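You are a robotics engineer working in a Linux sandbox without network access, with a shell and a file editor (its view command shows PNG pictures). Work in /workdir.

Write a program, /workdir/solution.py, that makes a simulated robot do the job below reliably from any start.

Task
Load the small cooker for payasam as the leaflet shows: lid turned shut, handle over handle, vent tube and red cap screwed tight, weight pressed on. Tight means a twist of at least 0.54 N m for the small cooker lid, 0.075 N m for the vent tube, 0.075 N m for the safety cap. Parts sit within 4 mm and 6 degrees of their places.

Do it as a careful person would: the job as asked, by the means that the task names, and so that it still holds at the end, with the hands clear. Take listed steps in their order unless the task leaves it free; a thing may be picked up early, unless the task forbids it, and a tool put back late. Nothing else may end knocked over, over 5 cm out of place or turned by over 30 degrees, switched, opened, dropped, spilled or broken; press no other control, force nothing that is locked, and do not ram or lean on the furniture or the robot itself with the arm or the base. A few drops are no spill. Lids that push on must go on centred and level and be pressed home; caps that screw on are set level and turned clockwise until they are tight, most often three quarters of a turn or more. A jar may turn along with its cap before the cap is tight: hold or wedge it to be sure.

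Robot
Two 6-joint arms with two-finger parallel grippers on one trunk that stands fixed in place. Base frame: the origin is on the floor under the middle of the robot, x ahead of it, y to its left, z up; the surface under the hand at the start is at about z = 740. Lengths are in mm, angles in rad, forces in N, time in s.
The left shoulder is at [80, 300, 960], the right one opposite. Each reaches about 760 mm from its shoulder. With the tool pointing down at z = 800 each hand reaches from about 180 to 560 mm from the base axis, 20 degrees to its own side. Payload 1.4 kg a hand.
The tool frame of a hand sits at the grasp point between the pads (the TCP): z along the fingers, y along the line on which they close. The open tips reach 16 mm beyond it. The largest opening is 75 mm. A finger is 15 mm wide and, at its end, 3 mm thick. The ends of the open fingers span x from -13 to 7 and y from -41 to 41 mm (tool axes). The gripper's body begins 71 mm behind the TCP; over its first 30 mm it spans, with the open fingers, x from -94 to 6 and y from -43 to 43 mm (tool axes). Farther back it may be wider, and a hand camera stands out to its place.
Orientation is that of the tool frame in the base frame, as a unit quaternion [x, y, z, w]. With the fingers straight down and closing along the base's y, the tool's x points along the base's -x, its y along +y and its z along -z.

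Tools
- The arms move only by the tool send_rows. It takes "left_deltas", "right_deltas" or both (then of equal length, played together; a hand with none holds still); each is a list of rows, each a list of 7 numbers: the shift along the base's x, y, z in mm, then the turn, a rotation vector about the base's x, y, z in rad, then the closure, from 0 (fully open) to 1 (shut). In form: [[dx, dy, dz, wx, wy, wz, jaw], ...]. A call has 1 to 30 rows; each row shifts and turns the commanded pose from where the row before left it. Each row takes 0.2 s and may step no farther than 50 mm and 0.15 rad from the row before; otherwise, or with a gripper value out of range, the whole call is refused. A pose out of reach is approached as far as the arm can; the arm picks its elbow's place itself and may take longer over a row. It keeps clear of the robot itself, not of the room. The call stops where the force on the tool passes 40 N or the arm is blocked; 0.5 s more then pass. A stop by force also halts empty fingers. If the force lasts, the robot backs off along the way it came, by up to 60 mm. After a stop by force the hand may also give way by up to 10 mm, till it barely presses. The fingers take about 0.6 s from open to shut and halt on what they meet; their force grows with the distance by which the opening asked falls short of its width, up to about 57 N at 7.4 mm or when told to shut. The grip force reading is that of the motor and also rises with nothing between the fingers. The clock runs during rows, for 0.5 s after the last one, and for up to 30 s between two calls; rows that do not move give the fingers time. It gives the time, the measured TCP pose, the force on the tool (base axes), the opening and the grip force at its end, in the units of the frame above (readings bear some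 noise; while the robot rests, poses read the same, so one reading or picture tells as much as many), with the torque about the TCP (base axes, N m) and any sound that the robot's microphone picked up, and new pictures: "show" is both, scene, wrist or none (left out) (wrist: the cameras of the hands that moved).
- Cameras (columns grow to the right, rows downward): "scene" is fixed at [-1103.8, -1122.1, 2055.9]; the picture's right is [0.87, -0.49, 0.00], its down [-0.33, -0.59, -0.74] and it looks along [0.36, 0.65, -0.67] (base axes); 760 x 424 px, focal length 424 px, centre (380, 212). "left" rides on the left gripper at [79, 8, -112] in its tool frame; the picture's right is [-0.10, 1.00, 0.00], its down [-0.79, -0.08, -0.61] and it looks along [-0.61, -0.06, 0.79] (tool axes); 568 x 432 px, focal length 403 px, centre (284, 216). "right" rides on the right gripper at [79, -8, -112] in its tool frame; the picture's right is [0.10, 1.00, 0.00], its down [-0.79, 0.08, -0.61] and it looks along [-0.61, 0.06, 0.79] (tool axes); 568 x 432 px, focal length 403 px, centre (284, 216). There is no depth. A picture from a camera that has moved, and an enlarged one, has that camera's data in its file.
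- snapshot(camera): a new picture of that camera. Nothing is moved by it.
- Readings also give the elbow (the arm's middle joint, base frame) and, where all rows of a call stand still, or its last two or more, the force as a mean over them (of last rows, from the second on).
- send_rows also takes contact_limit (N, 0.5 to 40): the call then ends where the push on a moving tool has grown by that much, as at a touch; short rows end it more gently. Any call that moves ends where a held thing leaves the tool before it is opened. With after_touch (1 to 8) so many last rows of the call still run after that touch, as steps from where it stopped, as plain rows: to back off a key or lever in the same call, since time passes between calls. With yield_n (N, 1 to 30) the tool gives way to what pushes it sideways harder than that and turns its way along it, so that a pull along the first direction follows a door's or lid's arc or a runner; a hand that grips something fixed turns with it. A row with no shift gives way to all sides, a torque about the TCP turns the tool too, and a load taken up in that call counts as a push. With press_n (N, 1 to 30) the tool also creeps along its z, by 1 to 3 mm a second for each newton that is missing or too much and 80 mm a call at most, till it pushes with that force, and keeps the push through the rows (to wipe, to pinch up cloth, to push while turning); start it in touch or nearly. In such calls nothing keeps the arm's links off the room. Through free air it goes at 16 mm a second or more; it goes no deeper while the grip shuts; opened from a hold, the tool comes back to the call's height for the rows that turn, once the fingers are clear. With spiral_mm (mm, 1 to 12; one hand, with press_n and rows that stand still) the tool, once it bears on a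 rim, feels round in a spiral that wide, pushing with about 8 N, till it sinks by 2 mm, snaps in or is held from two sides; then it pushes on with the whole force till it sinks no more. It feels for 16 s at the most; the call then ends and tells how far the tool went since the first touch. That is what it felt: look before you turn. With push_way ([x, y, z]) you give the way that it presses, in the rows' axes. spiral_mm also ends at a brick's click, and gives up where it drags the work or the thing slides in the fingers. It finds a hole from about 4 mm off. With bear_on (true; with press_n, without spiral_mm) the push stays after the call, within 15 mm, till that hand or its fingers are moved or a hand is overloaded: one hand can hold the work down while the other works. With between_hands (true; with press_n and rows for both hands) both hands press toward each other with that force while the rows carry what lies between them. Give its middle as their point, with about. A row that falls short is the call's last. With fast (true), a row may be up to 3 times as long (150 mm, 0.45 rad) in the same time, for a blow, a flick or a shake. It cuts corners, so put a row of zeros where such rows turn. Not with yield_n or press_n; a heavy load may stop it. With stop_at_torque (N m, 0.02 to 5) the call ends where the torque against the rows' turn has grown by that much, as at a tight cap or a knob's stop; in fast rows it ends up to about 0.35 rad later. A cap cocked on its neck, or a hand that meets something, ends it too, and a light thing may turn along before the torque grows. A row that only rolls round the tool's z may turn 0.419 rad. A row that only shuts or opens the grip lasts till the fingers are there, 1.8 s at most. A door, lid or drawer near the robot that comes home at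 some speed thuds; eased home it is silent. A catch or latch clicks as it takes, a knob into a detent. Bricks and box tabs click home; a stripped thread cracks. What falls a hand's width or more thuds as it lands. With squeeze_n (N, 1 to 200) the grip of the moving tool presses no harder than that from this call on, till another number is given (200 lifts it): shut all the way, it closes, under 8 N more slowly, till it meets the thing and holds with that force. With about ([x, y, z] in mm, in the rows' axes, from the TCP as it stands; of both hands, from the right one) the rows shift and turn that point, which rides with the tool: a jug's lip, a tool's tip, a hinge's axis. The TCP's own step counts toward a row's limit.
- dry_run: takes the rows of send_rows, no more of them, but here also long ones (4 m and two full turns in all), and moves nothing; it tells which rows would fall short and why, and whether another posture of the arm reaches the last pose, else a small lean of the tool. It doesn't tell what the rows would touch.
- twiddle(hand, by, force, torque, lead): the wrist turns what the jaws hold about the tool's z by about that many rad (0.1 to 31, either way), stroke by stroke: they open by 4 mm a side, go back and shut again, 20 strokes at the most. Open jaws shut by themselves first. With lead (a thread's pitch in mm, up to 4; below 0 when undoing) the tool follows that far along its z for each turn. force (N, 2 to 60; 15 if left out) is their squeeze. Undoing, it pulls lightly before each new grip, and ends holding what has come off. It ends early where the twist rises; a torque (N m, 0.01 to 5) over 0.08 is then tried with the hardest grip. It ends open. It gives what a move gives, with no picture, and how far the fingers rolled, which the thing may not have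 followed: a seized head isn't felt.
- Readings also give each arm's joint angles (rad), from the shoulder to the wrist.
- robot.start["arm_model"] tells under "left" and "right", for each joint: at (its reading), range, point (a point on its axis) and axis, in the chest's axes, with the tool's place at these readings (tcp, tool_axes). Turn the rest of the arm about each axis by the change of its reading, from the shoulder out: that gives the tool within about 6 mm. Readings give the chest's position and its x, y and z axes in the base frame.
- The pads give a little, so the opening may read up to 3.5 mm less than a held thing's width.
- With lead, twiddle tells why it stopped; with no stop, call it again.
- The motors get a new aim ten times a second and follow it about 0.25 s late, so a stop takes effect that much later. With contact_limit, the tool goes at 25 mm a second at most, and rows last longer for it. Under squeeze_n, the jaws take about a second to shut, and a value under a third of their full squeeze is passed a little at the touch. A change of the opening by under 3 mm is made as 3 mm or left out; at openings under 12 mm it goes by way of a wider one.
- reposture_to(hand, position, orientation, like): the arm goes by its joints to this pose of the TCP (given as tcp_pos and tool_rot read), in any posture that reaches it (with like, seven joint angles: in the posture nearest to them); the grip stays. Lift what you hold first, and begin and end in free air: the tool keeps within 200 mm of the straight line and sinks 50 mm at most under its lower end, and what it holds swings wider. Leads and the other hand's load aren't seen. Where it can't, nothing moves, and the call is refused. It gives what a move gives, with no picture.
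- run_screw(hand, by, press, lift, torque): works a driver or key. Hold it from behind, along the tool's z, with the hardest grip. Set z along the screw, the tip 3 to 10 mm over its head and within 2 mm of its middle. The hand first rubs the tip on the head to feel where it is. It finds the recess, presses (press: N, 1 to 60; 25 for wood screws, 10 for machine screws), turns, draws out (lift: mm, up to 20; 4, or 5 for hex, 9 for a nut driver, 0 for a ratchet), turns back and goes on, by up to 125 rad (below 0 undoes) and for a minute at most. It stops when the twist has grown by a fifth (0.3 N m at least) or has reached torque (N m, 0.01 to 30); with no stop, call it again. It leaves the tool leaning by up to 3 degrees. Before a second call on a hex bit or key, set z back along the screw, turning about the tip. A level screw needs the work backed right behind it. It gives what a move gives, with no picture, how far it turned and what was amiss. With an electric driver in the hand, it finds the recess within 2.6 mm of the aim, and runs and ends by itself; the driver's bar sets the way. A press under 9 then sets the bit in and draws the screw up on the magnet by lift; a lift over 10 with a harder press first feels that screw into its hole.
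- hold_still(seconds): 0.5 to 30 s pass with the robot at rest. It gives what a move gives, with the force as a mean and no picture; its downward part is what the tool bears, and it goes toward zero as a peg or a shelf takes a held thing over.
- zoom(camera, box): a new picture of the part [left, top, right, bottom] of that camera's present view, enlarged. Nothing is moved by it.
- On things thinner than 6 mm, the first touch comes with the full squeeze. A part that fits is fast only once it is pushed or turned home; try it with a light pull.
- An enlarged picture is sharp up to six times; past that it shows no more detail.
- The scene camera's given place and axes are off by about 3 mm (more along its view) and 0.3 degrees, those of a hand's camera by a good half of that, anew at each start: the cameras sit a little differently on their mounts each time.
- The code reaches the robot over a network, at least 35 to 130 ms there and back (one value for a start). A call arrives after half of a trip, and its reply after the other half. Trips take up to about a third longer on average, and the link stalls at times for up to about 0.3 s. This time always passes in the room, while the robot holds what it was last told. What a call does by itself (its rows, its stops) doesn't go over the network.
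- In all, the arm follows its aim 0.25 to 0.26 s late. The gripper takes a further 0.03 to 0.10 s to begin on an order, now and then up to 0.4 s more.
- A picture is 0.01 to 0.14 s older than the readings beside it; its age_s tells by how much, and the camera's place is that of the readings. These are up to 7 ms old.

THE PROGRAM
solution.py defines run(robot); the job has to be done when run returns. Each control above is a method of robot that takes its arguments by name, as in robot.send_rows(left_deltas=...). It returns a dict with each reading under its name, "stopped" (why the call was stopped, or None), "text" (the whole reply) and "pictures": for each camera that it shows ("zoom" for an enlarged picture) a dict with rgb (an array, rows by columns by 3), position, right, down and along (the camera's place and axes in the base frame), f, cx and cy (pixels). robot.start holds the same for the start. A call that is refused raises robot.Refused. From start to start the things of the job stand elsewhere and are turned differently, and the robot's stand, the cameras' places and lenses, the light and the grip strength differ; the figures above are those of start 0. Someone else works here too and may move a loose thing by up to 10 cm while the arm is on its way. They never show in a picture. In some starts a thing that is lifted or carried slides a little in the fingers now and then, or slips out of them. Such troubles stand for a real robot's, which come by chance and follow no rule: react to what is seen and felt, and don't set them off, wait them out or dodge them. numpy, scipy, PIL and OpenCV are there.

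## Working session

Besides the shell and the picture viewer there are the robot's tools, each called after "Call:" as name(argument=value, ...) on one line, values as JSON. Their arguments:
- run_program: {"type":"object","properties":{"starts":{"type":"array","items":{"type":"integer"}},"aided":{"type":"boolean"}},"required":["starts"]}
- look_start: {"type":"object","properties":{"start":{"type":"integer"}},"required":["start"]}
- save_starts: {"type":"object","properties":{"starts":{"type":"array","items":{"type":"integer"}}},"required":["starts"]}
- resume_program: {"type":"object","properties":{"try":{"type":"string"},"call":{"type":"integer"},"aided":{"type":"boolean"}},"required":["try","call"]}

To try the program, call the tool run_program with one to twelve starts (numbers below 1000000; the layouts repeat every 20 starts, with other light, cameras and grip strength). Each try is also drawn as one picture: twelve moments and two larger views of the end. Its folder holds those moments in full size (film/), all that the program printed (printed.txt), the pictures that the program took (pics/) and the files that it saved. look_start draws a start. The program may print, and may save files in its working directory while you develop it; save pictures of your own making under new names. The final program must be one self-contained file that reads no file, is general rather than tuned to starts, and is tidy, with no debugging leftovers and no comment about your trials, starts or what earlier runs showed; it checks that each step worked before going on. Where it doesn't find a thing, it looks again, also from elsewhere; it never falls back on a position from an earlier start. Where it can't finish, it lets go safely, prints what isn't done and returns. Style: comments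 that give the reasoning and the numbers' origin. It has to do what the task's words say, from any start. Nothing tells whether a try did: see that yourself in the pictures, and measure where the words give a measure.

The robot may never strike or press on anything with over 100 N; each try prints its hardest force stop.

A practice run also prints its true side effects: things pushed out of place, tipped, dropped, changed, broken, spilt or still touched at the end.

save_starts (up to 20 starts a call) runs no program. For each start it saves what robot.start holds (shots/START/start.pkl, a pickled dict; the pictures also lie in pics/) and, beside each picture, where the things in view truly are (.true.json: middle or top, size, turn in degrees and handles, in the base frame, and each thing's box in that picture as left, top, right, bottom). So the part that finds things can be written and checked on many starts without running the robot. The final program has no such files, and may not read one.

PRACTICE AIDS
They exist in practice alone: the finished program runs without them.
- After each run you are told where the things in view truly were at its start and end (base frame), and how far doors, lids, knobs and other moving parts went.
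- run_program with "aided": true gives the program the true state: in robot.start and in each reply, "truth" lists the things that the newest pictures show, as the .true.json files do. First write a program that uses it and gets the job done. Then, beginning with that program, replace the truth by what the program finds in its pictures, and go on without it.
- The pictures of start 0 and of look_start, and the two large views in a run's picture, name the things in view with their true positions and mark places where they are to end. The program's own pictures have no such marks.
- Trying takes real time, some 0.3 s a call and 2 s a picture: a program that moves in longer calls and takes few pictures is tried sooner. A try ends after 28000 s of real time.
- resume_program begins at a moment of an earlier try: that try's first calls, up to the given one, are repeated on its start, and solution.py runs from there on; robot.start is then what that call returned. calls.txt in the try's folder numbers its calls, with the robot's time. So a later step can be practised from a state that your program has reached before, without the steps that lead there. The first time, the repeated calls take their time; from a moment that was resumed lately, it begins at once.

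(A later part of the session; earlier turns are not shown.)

```bash
cd /workdir && sed -n 1,330p src/80_steps.py
```

```text
# ---------------------------------------------------------------- the job

class Layer:
    """How a round part goes into or onto the cooker.

    seat is the height of its underside there, over the cooker's, and within how far off its axis it may
    be left. push is where the fingertips slide it: how far ahead of its axis, and how high.
    The gripper's body fits into the pot only if the hand leans inward, and the part with it, by lean
    degrees. wall is where it is pinched: radius, top, depth and thickness. From there its far side
    droops by up to droop mm. Let go, it drifts toward that side by drift mm times its slope.
    """

    def __init__(self, seat, within, push, lean=0, wall=None, droop=0, drift=0):
        self.seat, self.within, self.push, self.lean, self.wall, self.drift = seat, within, push, lean, wall, drift
        self.rise = max(30, COOKER_RIM + 15 + droop - seat)

    def grasps(self, tilts):
        if self.wall:
            return pinches(*self.wall, tilts)
        return [Grasp(tilted(tilt, (0, 0, 20), 7), 19.0, cost=tilt / 200) for tilt in tilts]  # by the knob


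PAN_WALL = (53.3, 36, 10.5, 3)
LAYERS = {"grid": Layer(4, 2.2, (0, 11), 13, (58.5, 18, 7.5, 3), 15, 5),
          "dal pan": Layer(16, 2.0, (51.2, 30), 9, PAN_WALL, 5, 9),
          "jaggery pan": Layer(47, 2.4, (51.2, 30), 3, PAN_WALL, 5),
          "pan cover": Layer(76.5, 2.6, (-10, 17)),
          "gasket": Layer(GASKET_SEAT, 2.7, (70, 2), 0, (77.5, 10.5, 5.5, 13), 20)}
LID_SEAT = 112.0
CAUGHT = 20 * DEG       # the lid turns that far before its stud slips in the fingers
SPANNED = 18 * DEG      # handles that far apart fit between the open fingers with 4 mm to spare on each side
HANDLE_WAY = 140 * DEG  # the cooker's handle points between the arms, where the left one can bring the lid


class Post:
    """What a small part goes onto: its place x along the lid, and the heights over the boss there of its tip
    and of the part's seat. beneath are the edges (radius, height) that still show under the part.
    waist is where the part is held when it lies.
    """

    def __init__(self, x, tip, seat, beneath, waist):
        self.x, self.tip, self.seat, self.beneath, self.waist = x, tip, seat, beneath, waist


POSTS = {"vent tube": Post(0, 9, 0, [(10.4, 0), (10.4, -2)], 9), "red cap": Post(OUTER_STUD, 9, 0, [(10.4, 0)], 8),
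         "weight": Post(0, 32, 18, [(10, 13), (10, 0), (10.4, -2)], 14)}


def stroke(way):
    """The angle of a stroke along poses 5 degrees apart; the wrist rolls by little more than 200 degrees."""
    return np.clip(5 * len(way) - 5, 5, 200) * DEG


def strain(places):
    """How far the arms have to stretch to a cooker at the places. The right one needs more in hand, for the screws."""
    return np.maximum(norm((places - SHOULDER["left"])[..., :2]) - 100, norm((places - SHOULDER["right"])[..., :2]))


class Job:
    """The steps of the job. Each can be begun again after trouble, and returns only when it sees its work done."""

    def __init__(self, robot):
        self.rig = Rig(robot)
        self.table = Table(self.rig)
        self.handler = Handler(self.table)
        self.cooker, *self.layers, self.lid, self.vent, self.cap, self.weight = self.table.parts

    # ------------------------------------------------------------ the cooker's place

    def station(self):
        """The best place that the cooker can slide to between the trays."""
        table, cooker = self.table, self.cooker
        places = cooker.place + np.stack(grid_of(np.arange(-250, 101, 5.0), np.arange(-150, 151, 5.0), 0), 1)
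        way = cooker.place + (places - cooker.place) * np.linspace(0.2, 1, 5)[:, None, None]
        others = table.things(cooker, *table.loaded, *table.furniture)
        room = np.min([table.off_trays(way)] + [distance(thing.solids, thing.T, way + UP * 10) - 10 for thing in others], (0, 1))
        # The pot's radius is 78 mm. It stays wholly on the table, its handle clear of the robot.
        free = (room > min(88, table.off_trays(cooker.place))) & (inside(table.top, places) > 80) & (places[:, 0] > 335)
        places = np.vstack([places[free], cooker.place])
        return places[(strain(places) + 0.15 * norm(places - cooker.place)).argmin()]

    def draw_near(self):
        """Slides the cooker by its handle to where both arms can work on it, and gives a view of it there."""
        table, handler, cooker = self.table, self.handler, self.cooker
        for _ in range(4):
            view = table.locate(cooker)
            goal = pose(Rz(HANDLE_WAY), self.station())
            turned_well = self.lid in table.loaded or abs(wrap(cooker.yaw - HANDLE_WAY)) < 15 * DEG
            if turned_well and strain(cooker.place) < max(410, strain(goal[:3, 3]) + 30) and cooker.place[0] > 310:
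                return view
            way = line(pose(Rz(cooker.yaw), cooker.place), goal, 8.0, 0.04)
            others = table.things(cooker, *table.loaded)

            def ends(hand, grasp):
                """As far along the way as this hand and grasp get."""
                count = int(np.cumprod(merit(hand, (way @ grasp.G)[:, None], others, 5, opening=grasp.opening) > -np.inf).sum())
                return way[max(count, 1) - 1][None], 3 * (1 - count / len(way)) if count else np.inf

            plan = handler.plan(cooker, handle_grasps((115, 140, 165), 102 if self.lid in table.loaded else 92), ends, riders=table.loaded)
            if plan is None:
                raise Trouble("no hand can take the cooker's handle")
            end = plan.place @ inv(plan.grasp.G)
            handler.reach_for(plan)
            start = pose(Rz(cooker.yaw), cooker.place)
            stopped = plan.hand.follow(line(start, end, 8.0, 0.04) @ inv(start) @ plan.hand.tool)
            table.put(cooker, plan.hand.tool @ inv(plan.pick) @ start)
            table.put(cooker, pose(Rz(cooker.yaw), [*cooker.place[:2], TABLE]))
            plan.hand.open_to(plan.grasp.opening)
            handler.rise(plan.hand)
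            if stopped:
                raise Trouble("the cooker would not slide")
        raise Trouble("the cooker does not come to a good place")

    # ------------------------------------------------------------ grid, pans, cover and gasket

    def aim(self, part):
        """Where a layer's underside belongs. It nests in the layer below, so it goes halfway to that one's axis."""
        aim = self.cooker.place + UP * LAYERS[part.name].seat
        index = self.layers.index(part)
        return aim + (0.5 * (self.layers[index - 1].place - aim) * [1, 1, 0] if 0 < index < 4 else 0)

    def put_in(self, part):
        """Takes a layer from the table to its seat, and gives the plan that it went by. Or it only brings it within reach."""
        table, handler, cooker, layer = self.table, self.handler, self.cooker, LAYERS[part.name]

        def seats(hand, grasp):
            side = np.sign(grasp.G[1, 3])
            return pose(p=self.aim(part)) @ SPIN @ turned(at(), [side * layer.lean * DEG, 0, 0], np.array([0, -side * 50.0, 0])), 0.0

        plan = handler.plan(part, layer.grasps((0, 10, 15, 20, 25, 30)), seats, layer.rise, need=-1)
        if plan is None:
            return handler.bring_closer(part, layer.grasps((0, 15, 30, 38, 45)))
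        hand = plan.hand
        handler.fetch(plan)
        handler.peek(hand, raised(plan.place, layer.rise))
        handler.carry(hand, raised(self.landing(plan), layer.rise))
        hand.settle(raised(self.landing(plan), layer.rise), 1.0, 2)
        if part is not table.gasket:
            # With the hand 22 mm inside the pot, a third of the rim shows, and the arm errs as it will at the seat.
            lower(hand, raised(self.landing(plan), max(12, TABLE + 100 - plan.place[2, 3])))
            view = hand.look()
            part.T = view.tool @ inv(plan.G)
            found = table.fit_large(cooker, view, (3, 3, 1), 0, True)
            if borne_out(found, 0.3, points=15):
                table.put(cooker, shifted(cooker.T, (found.place - cooker.place) * [1, 1, 0]))
        handler.set_down(self.landing(plan))
        part.T = pose(p=self.aim(part))
        handler.rise(hand, layer.rise + 10)
        return plan

    def landing(self, plan):
        """The tool pose at which to let go of a layer. It droops from the pinch, touches with its low edge, and falls flat."""
        part, hanging = plan.part, plan.place @ inv(plan.G)
        slope = hanging[:3, 2] * [1, 1, 0]
        lands = hanging[:3, 3] + LAYERS[part.name].drift * slope - UP * (part.radius - 6) * norm(slope)
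        return shifted(plan.place, self.aim(part) - lands)

    def inspect(self, part, view):
        """Notes a layer's pose in a view into the cooker, and tells whether it is there at all."""
        guess = pose(p=self.cooker.place + UP * LAYERS[part.name].seat)
        top = UP * part.circles[0][1]
        near, far = (fit_part(part, view, guess, shifts, turns, apply(guess, top), hidden_by([self.cooker]))
                     for shifts, turns in (((4, 4, 2), (2, 2, 0)), ((14, 14, 6), (6, 6, 0))))
        # Glare can widen a pan's rim till only one of its edges fits. The food's colour vouches for it then.
        for found, least in (near, FOUND), (far, 0.5), (near, 0.27 if part.face in ("yellow", "brown") else FOUND):
            if borne_out(found, least) and looks_like(part, view, apply(found.T, top)):
                part.T = found.T
                return True
        return False

    def rides(self, part, grace):
        """Whether the jaggery pan's foot stands on the dal pan's rim at one side.

        That tilts it by 3 to 5 degrees, which shows only from aslant. The cautious fit then finds over 2 degrees.
        """
        table, cooker = self.table, self.cooker
        off, view = part.place - cooker.place, table.look_at(part.middle, 250, 32 * DEG)
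        seen = view and table.measure(cooker, view, aslant=True) and self.inspect(part, view)
        part.T = shifted(part.T, (cooker.place + off - part.place) * ([0.5, 0.5, 0] if seen else 1))  # the mean of both looks
        return angle_between(part.T[:3, 2], UP) > (1.7 + 1.5 * grace) * DEG

    def sits_right(self, part, grace):
        """Whether a layer is on its seat. One that rides on the rim below is 5 mm higher there, and over 2.3 mm aside."""
        layer, index = LAYERS[part.name], self.layers.index(part)
        off = part.place - self.cooker.place - UP * layer.seat
        nested = not 0 < index < 4 or norm((part.place - self.layers[index - 1].place)[:2]) < 2.5 + grace
        level = angle_between(part.T[:3, 2], UP) < (2.5 + grace) * DEG
        return nested and level and off[2] < 4.5 + grace and norm(off[:2]) < min(3.2, layer.within + grace)

    def dip(self, hand, part, goal, opening):
        """Takes the fingers toward a tool pose at a layer in the pot. Gives that pose as a last look has corrected it."""
        table, cooker, rise, was = self.table, self.cooker, LAYERS[part.name].rise, self.cooker.place
        table.park(self.rig.other(hand))
        hand.open_to(opening)
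        if part.face == "holed":  # down there the camera does not see the grid, and the gripper has little room
            self.handler.peek(hand, raised(goal, rise))
        above = shifted(goal, cooker.place - was + UP * rise)
        table.go(hand, above)
        hand.settle(above, 1.0, 2)
        if part.face != "holed":
            hand.move(raised(goal, 22), 10, contact_limit=18)
            found = fit_part(part, hand.look(), part.T, (3, 3, 2), (0, 0, 0), part.middle, hidden_by([cooker]))
            if not borne_out(found, 0.27, points=15):
                raise Trouble(f"the {part.name} is not where it was")
            table.put(cooker, shifted(cooker.T, (found.place - part.place) * [1, 1, 0]))
        return shifted(goal, cooker.place - was)

    def set_anew(self, plan):
        """Lifts a pan off the rim on which it rides, and sets it down toward its low side: by 3 mm at 3 degrees, 6 at 12.

        If pushed, it would drag the pan below along. So it would if pinched elsewhere than where it was let go,
        since the flat pads swing it round.
        """
        handler, hand, part = self.handler, plan.hand, plan.part
        slope, landing = part.T[:3, 2] * [1, 1, 0], self.landing(plan)
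        plan.pick = self.dip(hand, part, shifted(landing, part.place - self.aim(part)), 13)
        handler.close_on(plan)
        goal = shifted(hand.tool, 2 * unit(slope) + 20 * slope + UP * (landing[2, 3] - hand.tool[2, 3]))
        handler.lift(plan, 12)
        handler.set_down(goal)
        handler.rise(hand, LAYERS[part.name].rise + 10)

    def nudge(self, part, way, lag):
        """Slides a layer along way with the shut fingers. The soft arm has to aim farther by lag.

        They push at its rim from the inside. They don't get to the grid's rim, so they press on its plate and drag it.
        """
        layer = LAYERS[part.name]
        (radius, height), dragged = layer.push, part.face == "holed"
        poses, costs = fingertips(unit(way))
        poses = shifted(poses, self.aim(part) + radius * unit(way) + UP * height)
        run_up, things, options = 0 if dragged else 8 * unit(way), self.table.things(part), []
        for hand in self.rig.hands:
            for off in (0, 15, 30) if dragged else (0,):
                ends = shifted(poses, poses[:, :3, 0] * [off, off, 0])
                cost = costs + off / 100 - merit(hand, ends[:, None], things, -1, 8, opening=0)
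                options.append((*best_descent(hand, shifted(ends, -way - run_up), layer.rise, things, 0, -1, costs=cost), hand))
        start, good, hand = max(options, key=lambda option: option[1])
        if good == -np.inf:
            raise Trouble(f"the {part.name} sits off its place and no hand can get at it")
        if lower(hand, self.dip(hand, part, start, 0)) > 6:
            raise Trouble(f"the fingers don't get down to the {part.name}")
        hand.slide(run_up + way + lag * unit(way), **(dict(press_n=3, push_way=[0, 0, -1]) if dragged else {}))
        self.handler.rise(hand, layer.rise + 10)

    def load(self, part):
        """Gets a layer into its place. The longer that takes, the nearer to the task's 4 mm it is let be."""
        plan, lag, way = None, 4.0 if part.face == "holed" else 1.5, np.zeros(3)
        self.table.unload(part)
        for count in range(9):
            grace = 0.25 * max(count - 1, 0)
            if not self.inspect(part, self.draw_near()):
                self.table.locate(part)
                plan = self.put_in(part)
            elif plan and part.face == "brown" and self.rides(part, grace):
                self.set_anew(plan)
            elif self.sits_right(part, grace):
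                part.T = pose(p=[*part.place[:2], TABLE + LAYERS[part.name].seat])
                return self.table.loaded.append(part)
            else:
                way, before = (self.aim(part) - part.place) * [1, 1, 0], way
                lag = np.clip(lag + way @ unit(before), 0, 10)  # by as much as the last nudge fell short
                self.nudge(part, way, lag)
        raise Trouble(f"the {part.name} does not come to sit right")

    # ------------------------------------------------------------ the lid

    def lid_seat(self, turn):
        return pose(Rz(self.cooker.yaw + turn), self.cooker.place + UP * LID_SEAT)

    def see_lid(self):
        """Finds the lid, and notes how it is turned if it lies on the cooker. Tells whether it is seated there."""
        table, cooker, lid = self.table, self.cooker, self.lid

        def on_cooker(view):
            found = fit_turned(lid.shape, view, lid.T, (5, 5, 4), (3, 3, 3), lid.middle)
            return borne_out(found, handle=True) and found.place[2] > TABLE + LID_SEAT - 6 and found

        view = lid in table.loaded and table.look_over(lid)
        table.unload(lid)
        found = (view and on_cooker(view)) or on_cooker(table.locate(lid))
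        if not found:
            return False
        tilt = angle_between(found.T[:3, 2], UP) / DEG
        seated = tilt < 2.0 and found.place[2] < TABLE + LID_SEAT + 4.5
        # Its skirt centres a seated lid on the cooker. One that rides on the rim has to go toward its high side,
        # the farther the more it leans: 4 degrees go with 3 to 8 mm, 10 with 18.
        axis = found.place - (0 if seated else max(2.5, 2.2 * tilt - 5) * unit(found.T[:3, 2] * [1, 1, 0]))
        table.put(cooker, pose(Rz(cooker.yaw), [*axis[:2], TABLE]))
        table.loaded.append(lid)
        lid.T = self.lid_seat(bearing(found.T[:3, 0]) - cooker.yaw) if seated else found.T
        return seated

    @property
    def apart(self):
        """How far the lid has yet to turn."""
        return wrap(self.lid.yaw - self.cooker.yaw)

    def see_handles(self, hand):
        """Notes how lid and cooker are turned, as a hand over their handles sees it."""
        view, cooker, lid = hand.look(), self.cooker, self.lid
        if not self.table.measure(lid, view):
            raise Trouble("the cooker is not where it was")
        shape, hidden, on_top = lambda eye: handle_outline(eye, 84, 85, 100), hidden_by([lid]), lid.T

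        def score(T):
            points, tangents = seen_edges(shape, view, T, hidden)
            return view.closeness(points, tangents, 0.8).sum() if len(points) else 0

        guess = max(pose(Rz(lid.yaw + np.arange(-42, 12, 0.7) * DEG), cooker.place), key=score)
        found = fit(shape, [view], guess, (0.7, 0.7, 1.5), (0, 0, 0.7), hidden=hidden)
        if found.support > FOUND and found.count > 12:  # once in line, the cooker's handle does not show
            self.table.put(cooker, pose(Rz(bearing(apply(found.T, [130, 0, 0]) - cooker.place)), cooker.place))
            lid.T = on_top

    def put_lid_on(self):
        """Sets the lid on level with its arrow over the cooker's handle, and turns it as far as the stud lets.

        Its lugs catch only if it is turned before it is let go. In the hand it fills the
        camera's view, so the cooker is measured before the lid is fetched.
        """
        table, handler, lid = self.table, self.handler, self.lid
        if lid not in table.loaded:
            self.load(table.gasket)  # a lid that has failed may have pushed it

        def seat(hand, grasp):
            return self.lid_seat(ARROW)[None], 0.5 * (hand.margin(self.lid_seat(ARROW - CAUGHT) @ grasp.G) < 0.02)
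```

```bash
cd /workdir && sed -n 331,620p src/80_steps.py
```

```text
        plan = handler.plan(lid, stud_grasps(), seat, 40)
        if plan is None:
            return self.put_lid_aside()
        hand = plan.hand
        if lid not in table.loaded:
            table.park(self.rig.other(hand))
            handler.peek(hand, raised(plan.place, 40))
        handler.fetch(plan)
        goal = self.lid_seat(ARROW) @ plan.G
        handler.carry(hand, raised(goal, 30))
        hand.settle(raised(goal, 30), 1.0, 2)
        if lower(hand, raised(goal, -2.5)) > 15:
            raise Trouble("the lid met something on its way down")
        way = np.array([turned(hand.tool, -UP * angle, self.cooker.place) for angle in np.linspace(0, CAUGHT, 9)])
        hand.follow(hand.within_reach(way), stop_at_torque=0.45)
        handler.check_grip()
        handler.release(self.lid_seat(bearing((hand.tool @ inv(plan.G))[:3, 0]) - self.cooker.yaw))
        table.loaded.append(lid)
        handler.rise(hand)

    def put_lid_aside(self):
        self.handler.bring_closer(self.lid, stud_grasps(), HANDLE_WAY + ARROW)

    def over_handles(self, plan, height):
        if plan is None:
            raise Trouble("no hand can reach the handles")
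        self.table.park(self.rig.other(plan.hand))
        plan.hand.open_to(FULL_OPENING)
        self.table.go(plan.hand, raised(plan.pick, height))
        self.see_handles(plan.hand)
        return plan.hand

    def swing_lid(self, turn):
        """Pushes the lid's handle round till it is that far from shut, unless the cooker turns along.

        Loose fingers can't tilt the lid, as a grip could.
        """
        lid = self.lid
        plan = self.handler.plan(lid, handle_grasps((140, 160), 13), lambda hand, grasp: (self.lid_seat(turn)[None], 0.0))
        hand = self.over_handles(plan, HOVER)
        hand.open_to(plan.grasp.opening)
        if lower(hand, lid.T @ plan.grasp.G) > 4:
            raise Trouble("the fingers don't get round the lid's handle")
        hand.open_to(34)
        hand.follow(line(lid.T, self.lid_seat(turn), turn=0.025) @ plan.grasp.G)
        lid.T = self.lid_seat(turn)
        hand.open_to(FULL_OPENING)
        self.handler.rise(hand)
        self.see_handles(hand)

    def tighten_lid(self):
        """Squeezes the two handles into line, and then the lid against its stop. Gives the fingers' opening there.

        For the second squeeze the fingers lean by 12 degrees, so that one bears on the lid's handle alone and
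        the other on the cooker's. 8 N at 112 mm from the axis is a twist of 0.9 N m, well over what is asked.
        """
        table, cooker, lid, hinge = self.table, self.cooker, self.lid, UP * 107
        grasps = [Grasp(pose(Rz(turn), hinge + [x, 0, 0]) @ tilted(tilt, (0, 0, 0), 20), 30, 45, cost=(x + abs(tilt) / 3) / 30)
                  for x, turn, tilt in zip(*grid_of((112, 118, 125, 135), (0, np.pi), (-30, -15, 0, 15, 30, 40)))]
        leaning = turned(at(), [12 * DEG, 0, 0], hinge)
        both = Part("handles", cooker.solids, cooker.shape, cooker.circles)
        both.T = pose(Rz(cooker.yaw + self.apart / 2), cooker.place)
        plan = self.handler.plan(both, grasps, lambda hand, grasp: ((both.T @ leaning)[None], 0.0), 60, riders=[cooker, *table.loaded])
        hand = self.over_handles(plan, 65)
        if self.apart > SPANNED + 2 * DEG:
            return np.inf
        between = pose(Rz(cooker.yaw + self.apart / 2), cooker.place)
        if lower(hand, between @ plan.grasp.G) > 5:
            raise Trouble("the fingers don't get round both handles")
        in_line = hand.grip(16)
        hand.open_to(54)
        hand.move(between @ leaning @ plan.grasp.G, 5)
        hand.settle(between @ leaning @ plan.grasp.G, 1.0, 2)
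        at_stop = hand.grip(8)
        hand.open_to(FULL_OPENING)
        hand.move(between @ plan.grasp.G, 5)
        table.put(cooker, between)
        lid.T = self.lid_seat(0)
        self.handler.rise(hand, 65)
        self.see_handles(hand)
        return at_stop if in_line < 34 else np.inf

    def close_lid(self):
        # The handles are 30 mm wide. Slanted across both they measure about 37 mm, or under 34 if the lid slides on.
        least = 34.0
        for count in range(14):
            if not self.see_lid():
                shifted_in_vain = self.lid in self.table.loaded and count % 4 == 3
                self.put_lid_aside() if shifted_in_vain else self.put_lid_on()
            elif self.apart > SPANNED:
                self.swing_lid(ARROW - CAUGHT - 4 * DEG)
            elif (opening := self.tighten_lid()) < least:
                self.swing_lid(ARROW + 3 * DEG)
                if self.apart > SPANNED:  # it had not caught, and is set on anew
                    self.put_lid_on()
                else:                     # it is tight enough to drag the cooker along
                    least = 0
            elif opening < 41 and abs(self.apart) < 4 * DEG:
                return
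        raise Trouble("the lid does not turn shut")

    # ------------------------------------------------------------ vent tube, cap and weight

    def seat(self, part):
        post = POSTS[part.name]
        return apply(self.lid.T, [post.x, 0, BOSS_TOP + post.seat])

    def sweep(self, hand, part, grasp):
        """The longest run of tool poses, 5 degrees apart and clockwise, that hold a part on its post with a grasp."""
        seat = self.seat(part)
        poses = pose(Rz(bearing(seat - SHOULDER[hand.side]) - np.arange(-130, 131, 5) * DEG), seat) @ grasp.G
        good = (hand.margin(raised(poses, 5)) > 0.07) & (clearance(hand, poses, self.table.things(part), 38) > -1.5)
        run = max((k[good[k]] for k in np.split(np.arange(len(good)), np.nonzero(~good)[0])), key=len)
        # It has to begin where the hand can come down from above.
        return poses[run[np.cumsum(hand.margin(raised(poses[run], HOVER)) > 0.04) > 0]]

    def post_shape(self, part):
        """The shape of what a part goes onto, with its origin on the boss."""
        return self.vent.shape if part is self.weight else STUD

    def on_post(self, part, view):
        """How far over its seat a small part sits on its post, or None if it is not there. Notes its place.

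        That height is read off the edges that show beneath the part, which takes a view from aslant.
        """
        post, seat = POSTS[part.name], self.seat(part)
        close = view.hand.zoom(seat + UP * (part.height - post.seat) / 2, 36)
        found = fit(part.shape, [close], pose(p=seat + UP * 2), (2.5, 2.5, 3), (3, 3, 0), grain=0.25)
        bare = fit(self.post_shape(part), [close], pose(p=seat - UP * post.seat), (2.5, 2.5, 2), grain=0.25)
        if not (is_red(close, found) if part.face == "red" else borne_out(found, max(0.3, bare.support))):
            return None
        self.table.put(self.lid, shifted(self.lid.T, (found.place - seat) * [0.7, 0.7, 0]))
        part.T = pose(p=self.seat(part))
        edges = np.concatenate([ring(radius, z - post.seat, 1.0) for radius, z in post.beneath])
        edges = edges[edges[:, 0, :2] @ unit((close.eye - seat)[:2]) > 4]
        seated, _ = best_of(edges, raised(found.T, -np.arange(0, post.tip / 2, 0.25)[:, None]), [close], 0.1)
        return found.place[2] - seated[2, 3]

    def slip_on(self, part):
        """Takes an upright part and slips it over its post. Gives the plan by which it is still held, or None."""
        table, handler, post = self.table, self.handler, POSTS[part.name]

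        def starts(hand, grasp):
            """A screw is set on with the wrist wound back. The tool is tilted only where it would not reach otherwise."""
            poses = self.sweep(hand, part, grasp)
            to_go = np.arange(len(poses), 0, -1) * 5 * DEG
            if len(poses) < 12:
                return at()[None], np.inf
            return poses @ inv(grasp.G), 0.0 if part is self.weight else 0.3 * np.maximum(220 * DEG - to_go, 0)

        plan = handler.plan(part, top_grasps(part), starts, need=-2)
        if plan is None:
            return handler.bring_closer(part, top_grasps(part, (0, 15, 30, 42), spare=10))
        hand, hover = plan.hand, UP * (post.tip - post.seat + 2.5 * part.radius)  # from there the post's tip shows
        yaw = (plan.place @ inv(plan.grasp.G))[:3, :3]
        handler.fetch(plan)
        handler.carry(hand, shifted(plan.place, hover))
        for phase in range(4):
            hand.settle(pose(yaw, self.seat(part) + hover) @ plan.grasp.G, 1.0, 2)
            if not table.measure(self.lid, hand.look()):
                raise Trouble("the cooker is not where it was")
            close = hand.zoom(self.seat(part) + 0.75 * hover, 32)
            handler.regard(close)
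            foot = self.seat(part) - UP * post.seat
            found = fit(self.post_shape(part), [close], pose(p=foot), (2, 2, 0.3), hidden=hidden_by([part]), grain=0.25)
            if borne_out(found, 0.3):  # where glare hides the post, the lid's outline has to do
                foot = found.place
            over = pose(swing(part.T[:3, 2], UP) @ part.T[:3, :3], foot + UP * (post.tip + 2)) @ plan.G
            # The hole leaves 1 mm of play and lets the part sink 5 mm; failing that, it is sought round about.
            for offset in (np.zeros(3), *(1.5 * heading(np.arange(3) * 2.1 + phase))):
                lower(hand, shifted(over, offset))
                hand.settle(shifted(over, offset), 0.6, 3)
                hand.sink(7)
                if hand.tool[2, 3] < over[2, 3] - 4.6:
                    handler.check_grip()
                    return plan
                hand.sink(-10)
        raise Trouble(f"the {part.name} does not find its place")

    def bring(self, part):
        """Gets a small part from wherever it lies onto its post. Gives the plan by which it is still held."""
        for _ in range(6):
            self.table.locate(part)
            if part.T[2, 2] < 0.9:
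                self.handler.stand_up(part, POSTS[part.name].waist)
                continue
            plan = self.slip_on(part)
            if plan:
                return plan
        raise Trouble(f"the {part.name} can't be brought to its place")

    def twist(self, hand, part, angle):
        """Turns the hand clockwise about the part's post, lets go and rolls back."""
        start, count = hand.tool, int(angle / (8 * DEG)) + 1
        way = [turned(start, -UP * angle * k / count, self.seat(part)) for k in range(1, count + 1)]
        hand.follow([*way, way[-1]], stop_at_torque=0.45)
        torque = hand.read("ft_torque")[2]
        hand.open_to(2 * part.radius + 18)
        done = int(norm(gap(start, hand.tool)[1]) / angle * count) if angle < np.pi else count
        hand.follow([*way[:done][::-2], start, start])
        return torque

    def reach_round(self, part):
        """Puts the open fingers round a part that is on its post. Gives the hand and its grasp."""
        table = self.table
        options = [(hand, grasp) for hand in self.rig.hands for grasp in top_grasps(part)]
        hand, grasp = max(options, key=lambda option: len(self.sweep(option[0], part, option[1])) - 30 * option[1].cost)
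        if len(self.sweep(hand, part, grasp)) < 12:
            raise Trouble(f"no hand can reach the {part.name}")
        table.park(self.rig.other(hand))
        hand.open_to(2 * part.radius + 18)
        table.go(hand, raised(self.sweep(hand, part, grasp)[0], HOVER))
        if not table.measure(self.lid, hand.look()) or lower(hand, raised(self.sweep(hand, part, grasp)[0], 3)) > 4:
            raise Trouble(f"the fingers don't get round the {part.name}")
        return hand, grasp

    def start_thread(self, part):
        """Brings a part to its stud and gives it a first stroke, pressing lightly. Gives the hand and its grasp."""
        plan = self.bring(part)
        hand, way = plan.hand, self.sweep(plan.hand, part, plan.grasp)
        self.handler.held = self.table.carried = None
        part.T = pose(p=self.seat(part))
        hand.sink(2)
        self.twist(hand, part, stroke(way[np.abs(way - hand.tool)[:, :3, :3].sum((1, 2)).argmin():]))
        hand.sink(-2)
        return hand, plan.grasp

    def wind(self, part, hand, grasp):
        """Screws a part down till it sinks no more, and ends with a short stroke in a hard grip.

        A stroke takes it down by 0.7 mm. Held with 8 N, it slips in the fingers once it is on its seat.
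        Gives by how much the last stroke's twist passed that of the others, which shows the wrist's own friction.
        """
        before, twists = np.inf, []
        for count in range(16):
            height = self.on_post(part, hand.look())
            if height is None:
                raise Trouble(f"the {part.name} is no longer on its stud")
            down, before = before - 0.4 < height < 1.5, height
            way = raised(self.sweep(hand, part, grasp), min(height, 4))
            hand.settle(way[0], 0.8, 3)
            if abs(hand.grip(200 if down else 8 if count < 8 else 12) - 2 * part.radius) > 4:
                raise Trouble(f"the fingers did not close on the {part.name} as they should")
            if height > 3.5:  # the thread has not caught yet
                hand.sink(2)
            twists.append(self.twist(hand, part, 40 * DEG if down else stroke(way)))
            if down:
                self.table.put(self.lid, turned(self.lid.T, -UP * 12 * DEG, part.place))
                self.handler.rise(hand, 60)
                return twists[-1] - np.mean(twists[:-1])
        raise Trouble(f"the {part.name} does not screw down")

    def screw_on(self, part):
        """Screws the vent tube or the cap on.

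        It is tight when the twist has grown by 0.12 N m, well over what is asked, or has turned the whole cooker along.
        """
        for _ in range(4):
            there = self.on_post(part, self.draw_near()) is not None
            yaw = self.lid.yaw
            twist = self.wind(part, *(self.reach_round(part) if there else self.start_thread(part)))
            if self.on_post(part, self.table.locate(self.lid)) is not None and (twist > 0.12 or wrap(yaw - self.lid.yaw) > 6 * DEG):
                self.table.loaded.append(part)
                return
        raise Trouble(f"the {part.name} does not get tight")

    def press_on(self, part):
        """Presses the weight onto the vent tube. Such a fit takes up to 25 N."""
        for _ in range(3):
            there = self.on_post(part, self.draw_near()) is not None
            hand = self.reach_round(part)[0] if there else self.bring(part).hand
            self.handler.held = self.table.carried = None
            part.T = pose(p=self.seat(part))
            hand.grip()
            hand.send(hand.rest(15), press_n=28, push_way=[0, 0, -1])
            hand.sink(-4)
            hand.open_to(2 * part.radius + 18)
            height = self.on_post(part, hand.look())
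            self.handler.rise(hand, 60)
            if height is not None and height < 1.5:
                self.table.loaded.append(part)
                return
        raise Trouble("the weight does not go home")
```

```bash
cd /workdir && cat src/45_space.py; cat tools/plans.py
```

```text
# ---------------------------------------------------------------- the room that things and hands take

class Ring:
    """A solid of revolution about z between two radii and two heights."""

    def __init__(self, inner, outer, bottom, top, x=0.0):
        self.inner, self.outer, self.bottom, self.top = inner or -outer, outer, bottom, top
        self.foot = np.array([x, 0.0, 0.0])

    def beyond(self, p):
        radius = norm((p - self.foot)[..., :2])
        return np.stack([np.maximum(self.inner - radius, radius - self.outer),
                         np.maximum(self.bottom - p[..., 2], p[..., 2] - self.top)], -1)

    def corners(self):
        return np.concatenate([ring(self.outer, z, 20)[:, 0] + self.foot for z in (self.bottom, self.top)])


class Box:
    def __init__(self, xs, ys, zs):
        self.low, self.high = np.array([xs, ys, zs], float).T

    def beyond(self, p):
        return np.maximum(self.low - p, p - self.high)

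    def corners(self):
        return np.stack(grid_of(*(np.linspace(a, b, int((b - a) / 25) + 2) for a, b in zip(self.low, self.high))), 1)


def distance(solids, T, points):
    """Signed distance of points from solids that stand at the pose T."""
    local = apply(inv(T), points)
    return np.min([norm(np.maximum(d, 0)) + np.minimum(d.max(-1), 0) for d in (s.beyond(local) for s in solids)], 0)


def hand_balls(opening):
    """The hand as balls (x, y, z, radius) in the tool frame.

    A finger is a wedge from its tip to the gripper's body; its faces are sampled without a radius.
    The rest follows the task's figures and the other hand's pictures.
    """
    balls = []
    for z, back, front in [(16.4, -3, 5), (13, -8, 6.5)] + [(z, z - 22, 6.5) for z in range(9, -72, -8)]:
        for x in np.linspace(back, front, int((front - back) / 14) + 2):
            for y in opening / 2 + np.array([0, max(3, 4.7 - 0.3 * z)]):
                balls += [(x, y, z, 0), (x, -y, z, 0)]
    for x, y, z in zip(*grid_of(np.linspace(-91, 3, 7), np.linspace(-40, 40, 6), (-74, -86, -98))):
        if x in (-91, 3) or abs(y) == 40 or z == -74:
            balls.append((x, y, z, 3))
    return np.array(balls + [(-44, 0, -130, 45), (82, 0, -120, 28), (45, 0, -130, 18), (10, 0, -130, 18)])


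class Thing:
    """A part with the room it takes. Its frame has the origin in the middle of its underside."""

    def __init__(self, name, solids, T=None):
        self.name, self.solids, self.T = name, solids, T
        self.corners = np.concatenate([solid.corners() for solid in solids])

    @property
    def place(self):
        return self.T[:3, 3]

    @property
    def yaw(self):
        return bearing(self.T[:3, 0])


ROOMY = 30.0  # more clearance than this is not worth telling apart
# The table, and the robot's own platform, trunk and shoulders as dry_run outlines them.
FIXTURES = [Thing("table", [Box((0, 1200), (-1200, 1200), (640, TABLE))], at()),
            Thing("robot", [Box((-100, 165), (-478, 478), (700, 873)), Box((-100, 80), (-100, 100), (700, 1600))], at()),
            *(Thing("shoulder", [Ring(0, 52, -110, 50)], pose(p=point)) for point in SHOULDER.values())]
# Where a hand waits. Pointing straight down at this height, its wrist would be at its stop.
PARKED = {side: pose(Ry(-15 * DEG) @ DOWN, (300, y, 1010)) for side, y in (("left", 400), ("right", -430))}


def arm_balls(hand, q):
    elbow, pitch, wrist = links(hand.side, q)
    return np.stack([wrist] + [pitch + (elbow - pitch) * share for share in (0, 0.25, 0.5, 0.75, 1)], -2)


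def clearance(hand, poses, things, opening=None, load=None):
    """For each tool pose the least distance of arm, hand and load from the things.

    load holds the points of a carried thing in the tool frame.
    """
    balls = hand_balls(hand.width if opening is None else opening)
    if load is not None:
        balls = np.vstack([balls, np.pad(load, ((0, 0), (0, 1)))])
    flat = poses.reshape(-1, 4, 4)
    points = np.concatenate([apply(flat, balls[:, :3]), arm_balls(hand, hand.joints_for(flat))], 1)
    radii = np.concatenate([balls[:, 3], np.full(6, 45.0)])
    least = np.full(len(flat), ROOMY)
    low, high = (points - radii[:, None]).min(1) - ROOMY, (points + radii[:, None]).max(1) + ROOMY
    for thing in things + FIXTURES:
        corners = apply(thing.T, thing.corners)
        near = ((low < corners.max(0)) & (high > corners.min(0))).all(1)
        if near.any():
            least[near] = np.minimum(least[near], (distance(thing.solids, thing.T, points[near]) - radii).min(1))
    return least.reshape(poses.shape[:-2])


def arm_things(hand):
    """An arm where it is now, as obstacles for the other."""
    places = np.vstack([arm_balls(hand, hand.joints), apply(hand.tool, [[-5, 0, -25], [-44, 0, -90], [70, 0, -120]])])
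    return [Thing("arm", [Ring(0, 55, -55, 55)], pose(hand.tool[:3, :3], place)) for place in places]


def hidden_by(things):
    """A test of which points of a shape lie behind the things."""
    def hidden(view, points):
        sight, blocked = unit(view.eye - points), np.zeros(len(points), bool)
        for thing in things:
            # Each line of sight is tried over the stretch where it is at the thing's height.
            heights = apply(thing.T, thing.corners)[:, 2]
            low, high = (np.maximum((z - points[:, 2]) / np.maximum(sight[:, 2], 0.1), 4) for z in (heights.min(), heights.max()))
            ray = points + sight * np.linspace(low, high, 60)[..., None]
            blocked |= distance(thing.solids, thing.T, ray).min(0) < 0.5
        return blocked
    return hidden


def merit(hand, ways, things, need, ample=10.0, **grip):
    """How good each of the ways (a stack of pose sequences) is: 1 for ample room and reach, -inf if it fails."""
    margin = hand.margin(ways).min(-1)
    room = np.full(margin.shape, -np.inf)
    reached = margin > 0.04
    if reached.any():
        room[reached] = clearance(hand, ways[reached], things, **grip).min(-1)
    good = 0.4 * np.minimum(margin / 0.25, 1) + 0.6 * np.minimum((room - need) / (ample - need), 1)
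    return np.where(room >= need, good, -np.inf)


def by_joints(hand, A, B):
    a, b = hand.joints_for(A), hand.joints_for(B)
    n = int(np.abs(b - a).max() / 0.07) + 1
    return hand.tool_at(a + (b - a) * np.arange(1, n + 1)[:, None] / n)


def lifted(hand, T, z):
    """T raised to the height z and drawn in toward the shoulder as far as the reach demands."""
    inward = unit((SHOULDER[hand.side] - T[:3, 3]) * [1, 1, 0])
    options = shifted(raised(T, max(0, z - T[2, 3])), inward * np.arange(0, 300, 15)[:, None])
    reached = hand.margin(options) > 0.06
    return options[reached.argmax()] if reached.any() else T


def route(hand, goal, things, load=None, upright=None):
    """Legs of a free way from the present pose to goal.

    upright is a direction in the tool frame that has to keep pointing up. Long ways lead over the
    cooker's height where they can, since things may have been moved since they were seen.
    """
    start, things = hand.tool, things + arm_things(hand.rig.other(hand))
    ends = np.array([start, goal])
    at_ends = clearance(hand, ends, things, load=load).min() - 1, hand.margin(ends).min() - 0.01

    def fits(leg, need, margin):
        return (hand.margin(leg).min() > margin and clearance(hand, leg, things, load=load).min() >= need
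                and (upright is None or angle_between(leg[:, :3, :3] @ upright, UP).max() < 25 * DEG))

    def aside(T):
        """T stepped aside to where there is most room to rise, as from under the cooker's flange."""
        options = shifted(T, 35 * heading(np.arange(8) * np.pi / 4))
        room = np.min([clearance(hand, raised(options, height), things, load=load) for height in range(0, 121, 30)], 0)
        return options[np.where(hand.margin(options) > 0.04, room, -np.inf).argmax()]

    def detours():
        if norm(gap(start, goal)[0]) < 130:
            yield []
        for z in (915, 960, 1010):
            up, over = lifted(hand, start, z), lifted(hand, goal, z)
            yield from ([up, over], [raised(start, 25), up, over, raised(goal, 25)], [up], [over])
        yield []
        for out, back in (aside(start), goal), (start, aside(goal)), (aside(start), aside(goal)):
            yield from ([out, lifted(hand, out, z), lifted(hand, back, z), back] for z in (915, 960, 1010))
        yield from ([lifted(hand, start, z), PARKED[hand.side], lifted(hand, goal, z)] for z in (915, 1010, 0))

    for wanted in np.minimum([(22, 0.05), (22, 0.01), (4, 0.01)], at_ends):  # room in mm, and margin of the joints
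        for stops in detours():
            legs = []
            for A, B in zip([start] + stops, stops + [goal]):
                legs.append(next((leg for leg in (line(A, B, 25.0, 0.08), by_joints(hand, A, B)) if fits(leg, *wanted)), None))
                if legs[-1] is None:
                    break
            else:
                return legs
    raise Trouble(f"no free way for the {hand.side} hand")
import sys; sys.path.insert(0,'/workdir/tools')
from offl import *
class Stop(Exception): pass
def check(n):
    J=offjob(n); t=J.table; H=J.handler; out=[]
    if any(p.T is None for p in t.parts): out.append('missing:'+','.join(p.name for p in t.parts if p.T is None))
    t.put(J.cooker,pose(Rz(HANDLE_WAY),J.station())); out.append(str(J.cooker.place[:2].round()))
    plans=[]; P=Handler.plan
    def plan(*a,**k):
        p=P(H,*a,**k); plans.append(p); return p
    H.plan=plan
    def stop(*a,**k): raise Stop
    H.fetch=stop; H.peek=stop; t.park=stop; t.locate=lambda p:None; J.draw_near=lambda:None; J.load=lambda p:None
    def do(f,*a):
        plans.clear()
        try: f(*a)
        except Stop: pass
        except Trouble as e: out.append('TROUBLE'); return None
        p=plans[-1]; out.append('-'*(len(plans)-1)+f'{p.hand.side[0]}{p.good:.1f}'); return p
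    def move(f,part,*a):
        for k in range(3):
            p=do(f,*a)
            if p is None or len(plans)==1: return
            part.T=p.place@inv(p.grasp.G)
    for part in J.layers:
        move(J.put_in,part,part); part.T=pose(p=J.aim(part)); 
        if n<0: out.append('('); do(J.nudge,part); out.append(')')
        t.loaded.append(part)
    out.append('| lid'); move(J.put_lid_on,J.lid); J.lid.T=J.lid_seat(ARROW); t.loaded.append(J.lid); do(J.swing_lid,6*DEG); J.lid.T=J.lid_seat(6*DEG); do(J.tighten_lid); J.lid.T=J.lid_seat(0)
    for part in(J.vent,J.cap,J.weight):
        out.append('| '+part.name[0]+str([max(len(J.sweep(h,part,g))*5 for h in J.rig.hands) for g in top_grasps(part,(0,10,20))]))
        if part.T is None: continue
        for k in range(3):
            if part.T[2,2]>0.9: break
            p=do(H.stand_up,part,POSTS[part.name].waist)
            if p is None: break
            part.T=p.place@inv(p.grasp.G)
            if part.T[2,2]>0.9: part.T=pose(p=[*part.place[:2],t.floor(part.place)])
        if part.T[2,2]>0.9:
            for k in range(2):
                p=do(J.slip_on,part)
                if p is None or len(plans)==1: break
                part.T=p.place@inv(p.grasp.G)
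        part.T=pose(p=J.seat(part)); t.loaded.append(part); t.put(J.cooker,J.cooker.T@pose(Rz(-0.4)))
    print(n,' '.join(out),flush=True)
for n in map(int,sys.argv[1:]): check(n)
```

```bash
cd /workdir && sed -n 1,60p src/55_finding.py; cat tools/ed.py; cat exp/force.py exp/land.py | head -80
```

```text
# ---------------------------------------------------------------- finding things from above

CELL = 2.0
MAP = np.stack(np.meshgrid(np.arange(120, 900, CELL), np.arange(-860, 640, CELL), 0, indexing="ij"), -1)[:, :, 0]
SPIN = pose(Rz(np.arange(0, 360, 10) * DEG))
# The share of its edges that a fit needs to count as found. Shapes laid on the wrong thing stay under 0.35.
FOUND = 0.4


def borne_out(found, least=FOUND, handle=False, points=25):
    """Whether a fit is to be trusted. A pot's circles fit at any turn, so a handle in view has to fit, too."""
    far = found.hits[norm((found.points - found.place)[:, :2]) > 97]
    return found.support > least and found.count >= points and (far.mean() > 0.25 if len(far) >= (10 if handle else 24) else not handle)


def peaks(score, count, apart):
    """Places on the map of the highest local maxima, with their scores."""
    size = int(apart / CELL) | 1
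    i, j = np.nonzero((score == cv2.dilate(score, np.ones((size, size)))) & (score > 0))
    return [(MAP[i[k], j[k]], score[i[k], j[k]]) for k in np.argsort(-score[i, j])[:count]]


def circle_score(views, radii, z):
    """For each place on the map, how well level circles round it at the height z lie on edges."""
    along, seen = np.zeros(MAP.shape[:2] + (2,), np.float32), np.zeros(MAP.shape[:2], np.float32)
    for view in views:
        uv = view.project(MAP + UP * z)
        free = cv2.erode(sample(view.free, uv), np.ones((3, 3))) * (norm(MAP + UP * z - view.eye) < 650)
        root = np.sqrt(sample(blurred(view.rgb, 1.0), uv) + 4)
        gx, gy = cv2.Scharr(root, -1, 0, 1) / 32, cv2.Scharr(root, -1, 1, 0) / 32
        xx, yy, xy = (gx * gx).sum(2), (gy * gy).sum(2), (gx * gy).sum(2)
        along += np.dstack([xx - yy, 2 * xy]) * (free / (xx + yy + 0.6))[..., None]
        seen += free
    span = np.arange(-100, 101, CELL)
    x, y = np.meshgrid(span, span, indexing="ij")
    band = sum(np.exp(-((np.hypot(x, y) - radius) / 2) ** 2) for radius in radii)
    band, twice = band / band.sum(), 2 * np.arctan2(y, x)
    total = cv2.filter2D(along[..., 0], -1, band * np.cos(twice)) + cv2.filter2D(along[..., 1], -1, band * np.sin(twice))
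    return total / (cv2.filter2D(seen, -1, band) + 0.3)


def face_of(view, centre):
    """What a round thing's face looks like: "yellow", "brown", "holed", "plain" or None."""
    points = centre + np.concatenate([ring(radius, 0, 2.0)[:, 0] for radius in range(20, 47, 3)])
    uv = view.project(points[view.sees(points)])
    if len(uv) < 100:
        return None
    red, green, blue = np.median(sample(view.rgb, uv), 0) + 1
    if blue < 0.65 * red:  # green lies 0.7 of the way from blue to red in dal, 0.35 in jaggery
        return "yellow" if green - blue > 0.53 * (red - blue) else "brown"
    if green > 1.25 * red:
        return None
    # The grid's holes make the brightness vary by 0.3 or more; plain steel stays under 0.15.
    grey, scale = view.rgb.sum(2), view.pixels_per_mm(centre)
    detail = sample(blurred(grey, 1.2 * scale), uv) / (sample(blurred(grey, 4 * scale), uv) + 10)
    return "holed" if np.ptp(np.percentile(detail, (10, 90))) > 0.2 else "plain"


def sub(f,a,b):
    f='/workdir/'+f; s=open(f).read(); assert s.count(a)==1,(f,a,s.count(a)); open(f,'w').write(s.replace(a,b))
def between(f,a,b,new):
    f='/workdir/'+f; s=open(f).read(); i=s.index(a); j=s.index(b,i) if b else len(s); open(f,'w').write(s[:i]+new+s[j:])
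_sd=Handler.set_down
def _sd2(s,goal,*a,**k):
    if s.held.part.name=='jaggery pan' and not DEV.get('forced'):
        DEV['forced']=1; a_=np.random.default_rng(int(abs(goal[0,3])*1000)).uniform(0,6.28); goal=shifted(goal,4.0*heading(a_))
    _sd(s,goal,*a,**k)
Handler.set_down=_sd2
_Jl=Job.load
def _Jl2(s,p):
    if len(DEV['R'].log)>230 and 'STATE' in globals(): raise RuntimeError('too long')
    _Jl(s,p)
Job.load=_Jl2
_rel=Handler.release
def _release(s,T):
    p=s.held.part; h=s.held.hand
    if p.name in LAYERS:
        h.look(); t=DEV['R'].truth[TN[p.name]]; H=h.tool@inv(s.held.G); c=DEV['J'].cooker.place
        DEV['rel']=(p.name,unit(H[:3,2]*[1,1,0]),angle_between(H[:3,2],UP)/DEG,t['tilt'],H[:3,3]-c,np.array(t['centre'])-H[:3,2]*t['size'][2]/2-tplace('cooker'),h.width,h.force[2])
    _rel(s,T)
Handler.release=_release
def landed(r,s,part,*a):
    if r and DEV.get('rel') and DEV['rel'][0]==part.name:
        n,d,te,tt,est,tru,w,f=DEV.pop('rel'); B=np.array([d,np.cross(UP,d),UP]); fin=tplace(n)-tplace('cooker')
        say('LAND',n,f'tilt{te:.0f}/{tt} w{w} f{f} est{(B@est).round(1)} true{(B@tru).round(1)} final{(B@fin).round(1)} t{DEV["R"].truth[TN[n]]["tilt"]} seen{(B@(part.place-s.cooker.place)).round(1)}')
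wrapf(Job,'inspect',landed)
```

```bash
cd /workdir && (time python3 tools/plans.py 0 1 2 3 4 5 6 7 8 9 > /tmp/plans_before_a.txt 2>&1 &  python3 tools/plans.py 10 11 12 13 14 15 16 17 18 19 > /tmp/plans_before_b.txt 2>&1; wait); cat /tmp/plans_before_a.txt /tmp/plans_before_b.txt; head -30 tools/offl.py
```

```text
0 [ 338. -140.] r1.9 r2.4 r2.2 r3.0 r1.5 | lid l1.9 r3.0 r-0.7 | v[245, 235, 215] ----------r1.4 r1.8 r2.4 | r[245, 235, 215] r2.3 | w[245, 235, 215] r0.9 r2.7
1 [ 413. -150.] r1.1 r2.4 r2.2 r3.0 r1.5 | lid l1.6 r3.0 r-0.8 | v[235, 235, 215] r-0.1 r2.3 | r[235, 235, 210] r2.2 | w[235, 235, 205] r2.1 r2.5
2 [ 338. -110.] l1.9 r2.4 r2.2 r3.0 r1.5 | lid l1.9 r3.0 r-0.7 | v[245, 235, 215] ----------r1.3 r1.8 r2.4 | r[245, 235, 215] r2.3 | w[245, 235, 215] r2.6 r2.6
3 [338. -70.] l1.9 r2.4 r2.2 l3.0 r1.5 | lid l2.0 l3.0 r-1.0 | v[245, 235, 215] r0.5 r2.4 | r[245, 235, 215] r2.3 | w[245, 235, 210] r2.6 r2.6
4 [ 381. -132.] r1.6 r2.4 r2.2 r3.0 r1.5 | lid l1.8 r3.0 r-0.8 | v[245, 235, 215] r0.4 r2.4 | r[245, 235, 215] r2.3 | w[245, 235, 210] r2.6 r2.6
5 [337. -95.] l1.9 r2.4 r2.2 r3.0 r1.5 | lid l1.9 l3.0 r-0.8 | v[245, 235, 215] r1.7 r2.4 | r[245, 235, 215] r2.3 | w[245, 235, 215] r2.5 r2.6
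6 [ 338. -159.] r1.9 r2.4 r2.2 r3.0 r1.5 | lid l1.8 r3.0 r-0.7 | v[245, 235, 215] r1.0 r2.4 | r[245, 235, 215] r2.3 | w[245, 235, 215] r0.9 r2.7
7 [384. -75.] l1.9 r2.4 r2.2 l2.9 r1.5 | lid l2.0 l3.0 r-1.1 | v[235, 235, 210] ----------r1.3 r1.8 r2.3 | r[235, 235, 210] r2.2 | w[235, 225, 200] r1.5 r2.5
8 [ 383. -102.] l1.8 r2.4 r2.2 r2.9 r1.5 | lid l1.9 r3.0 r-0.9 | v[235, 235, 215] ----------r-0.4 r1.5 r2.3 | r[235, 235, 215] r2.3 | w[235, 235, 205] r1.4 r2.5
9 missing:red cap [ 337. -136.] r1.9 r2.4 r2.2 r3.0 r1.5 | lid l1.9 r3.0 r-0.7 | v[245, 235, 215] r1.8 r2.4 | r[245, 235, 215] | w[245, 235, 215] r1.5 r2.7
10 [ 337. -144.] r1.9 r2.4 r2.2 r3.0 r1.5 | lid l1.9 r3.0 r-0.7 | v[245, 235, 215] ----------r0.3 r1.8 r2.4 | r[245, 235, 215] r2.3 | w[245, 235, 215] r2.2 r2.7
11 [ 379. -108.] l1.8 r2.4 r2.2 r2.9 r1.5 | lid l1.9 r3.0 r-0.9 | v[245, 235, 215] r1.5 r2.4 | r[245, 235, 215] r2.3 | w[245, 235, 210] r2.2 r2.5
12 [340.  -4.] l1.9 r2.4 r2.2 l3.0 r1.5 | lid l2.2 l3.0 l-1.4 | v[235, 235, 210] ----------r1.4 r1.8 r2.2 | r[235, 235, 210] r2.2 | w[235, 215, 200] r2.2 r2.5
13 missing:weight [339. -68.] l1.9 r2.4 r2.2 r3.0 r1.5 | lid l2.0 l3.0 r-1.0 | v[245, 235, 215] r1.6 r2.4 | r[245, 235, 215] r2.3 | w[245, 235, 210]
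14 missing:vent tube [432.  -3.] l1.9 r2.4 r2.2 l2.9 r1.5 | lid l2.0 l3.0 l-1.3 | v[0, 0, 160] | r[0, 0, 140] r0.8 | w[0, 0, 140] r1.9 r2.3
15 [339. -66.] l1.9 r2.4 r2.2 r3.0 r1.5 | lid l2.0 l3.0 r-1.0 | v[245, 235, 215] ----------r1.3 r1.8 r2.4 | r[245, 235, 215] r2.3 | w[245, 235, 210] r2.2 r2.6
16 [ 338. -106.] l1.9 r2.4 r2.2 r3.0 r1.5 | lid l2.0 r3.0 r-0.8 | v[245, 235, 215] r1.8 r2.4 | r[245, 235, 215] -r1.7 r2.4 | w[245, 235, 215] r1.8 r2.6
17 [338. -79.] l1.9 r2.4 r2.2 r3.0 r1.5 | lid l2.0 l3.0 r-0.9 | v[245, 235, 215] ----------r1.0 r1.6 r2.4 | r[245, 235, 215] r2.3 | w[245, 235, 210] r2.4 r2.6
18 missing:vent tube [ 337. -131.] r1.9 r2.4 r2.2 r3.0 r1.5 | lid l1.8 r3.0 r-0.7 | v[245, 235, 215] | r[245, 235, 215] r2.3 | w[245, 235, 215] r1.7 r2.7
19 [336. -52.] l1.9 r2.4 r2.2 l3.0 r1.5 | lid l2.2 l3.0 r-1.1 | v[245, 235, 215] ----------r1.1 r1.7 r2.4 | r[245, 235, 215] r2.3 | w[245, 235, 210] r1.6 r2.5
import sys; sys.path.insert(0,'/workdir/tools')
from dev import *
exec(open('/workdir/exp/truths.py').read(),globals())
TN={'cooker':'small cooker','grid':'cooker grid','dal pan':'dal pan','jaggery pan':'jaggery pan','pan cover':'pan cover','gasket':'rubber gasket','lid':'small cooker lid','vent tube':'vent tube','red cap':'safety cap','weight':'whistle weight'}
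def tpose(t):
    c=np.array(t['centre'],float); y=t['yaw']*DEG
    if t['tilt']>45: return pose(Rz(y)@Ry(np.pi/2),c)@at(0,0,-t['size'][2]/2)
    return pose(Rz(y),c-{'small cooker':42.7,'small cooker lid':48}.get(t['name'],0)*heading(y)-UP*t['size'][2]/2)
def offjob(n):
    st=pickle.load(open(f'/workdir/shots/{n}/start.pkl','rb')); J=Job(FakeRobot(st)); t=J.table
    d={x['name']:x for x in LAYOUTS[n]}
    for p in t.parts:
        if TN[p.name] in d: p.T=tpose(d[TN[p.name]])
    tr=sorted([x for x in LAYOUTS[n] if x['name']=='green tray'],key=lambda x:-x['centre'][1])
    t.trays=np.array([[*x['centre'][:2],x['yaw']*DEG+np.pi/2] for x in tr])
    t.furniture=[Thing("tray", TRAY_SOLIDS, pose(Rz(yaw), (x, y, TABLE))) for x, y, yaw in t.trays]
    x0=t.trays[1][0]-185; t.top=np.array([[x0,t.trays[1][1]-250],[x0+700,t.trays[1][1]-250],[x0+700,t.trays[0][1]+250],[x0,t.trays[0][1]+250]])
    if 'cooker leaflet' in d:
        l=d['cooker leaflet']; t.leaflet=Thing('leaflet',[Box((0,60),(-210,210),(0,328))],pose(Rz(l['yaw']*DEG+np.pi/2),[*l['centre'][:2],740])@at(-96)@pose(Ry(36*DEG)))
    return J
real	1m58.783s
user	1m56.083s
sys	0m1.693s
```

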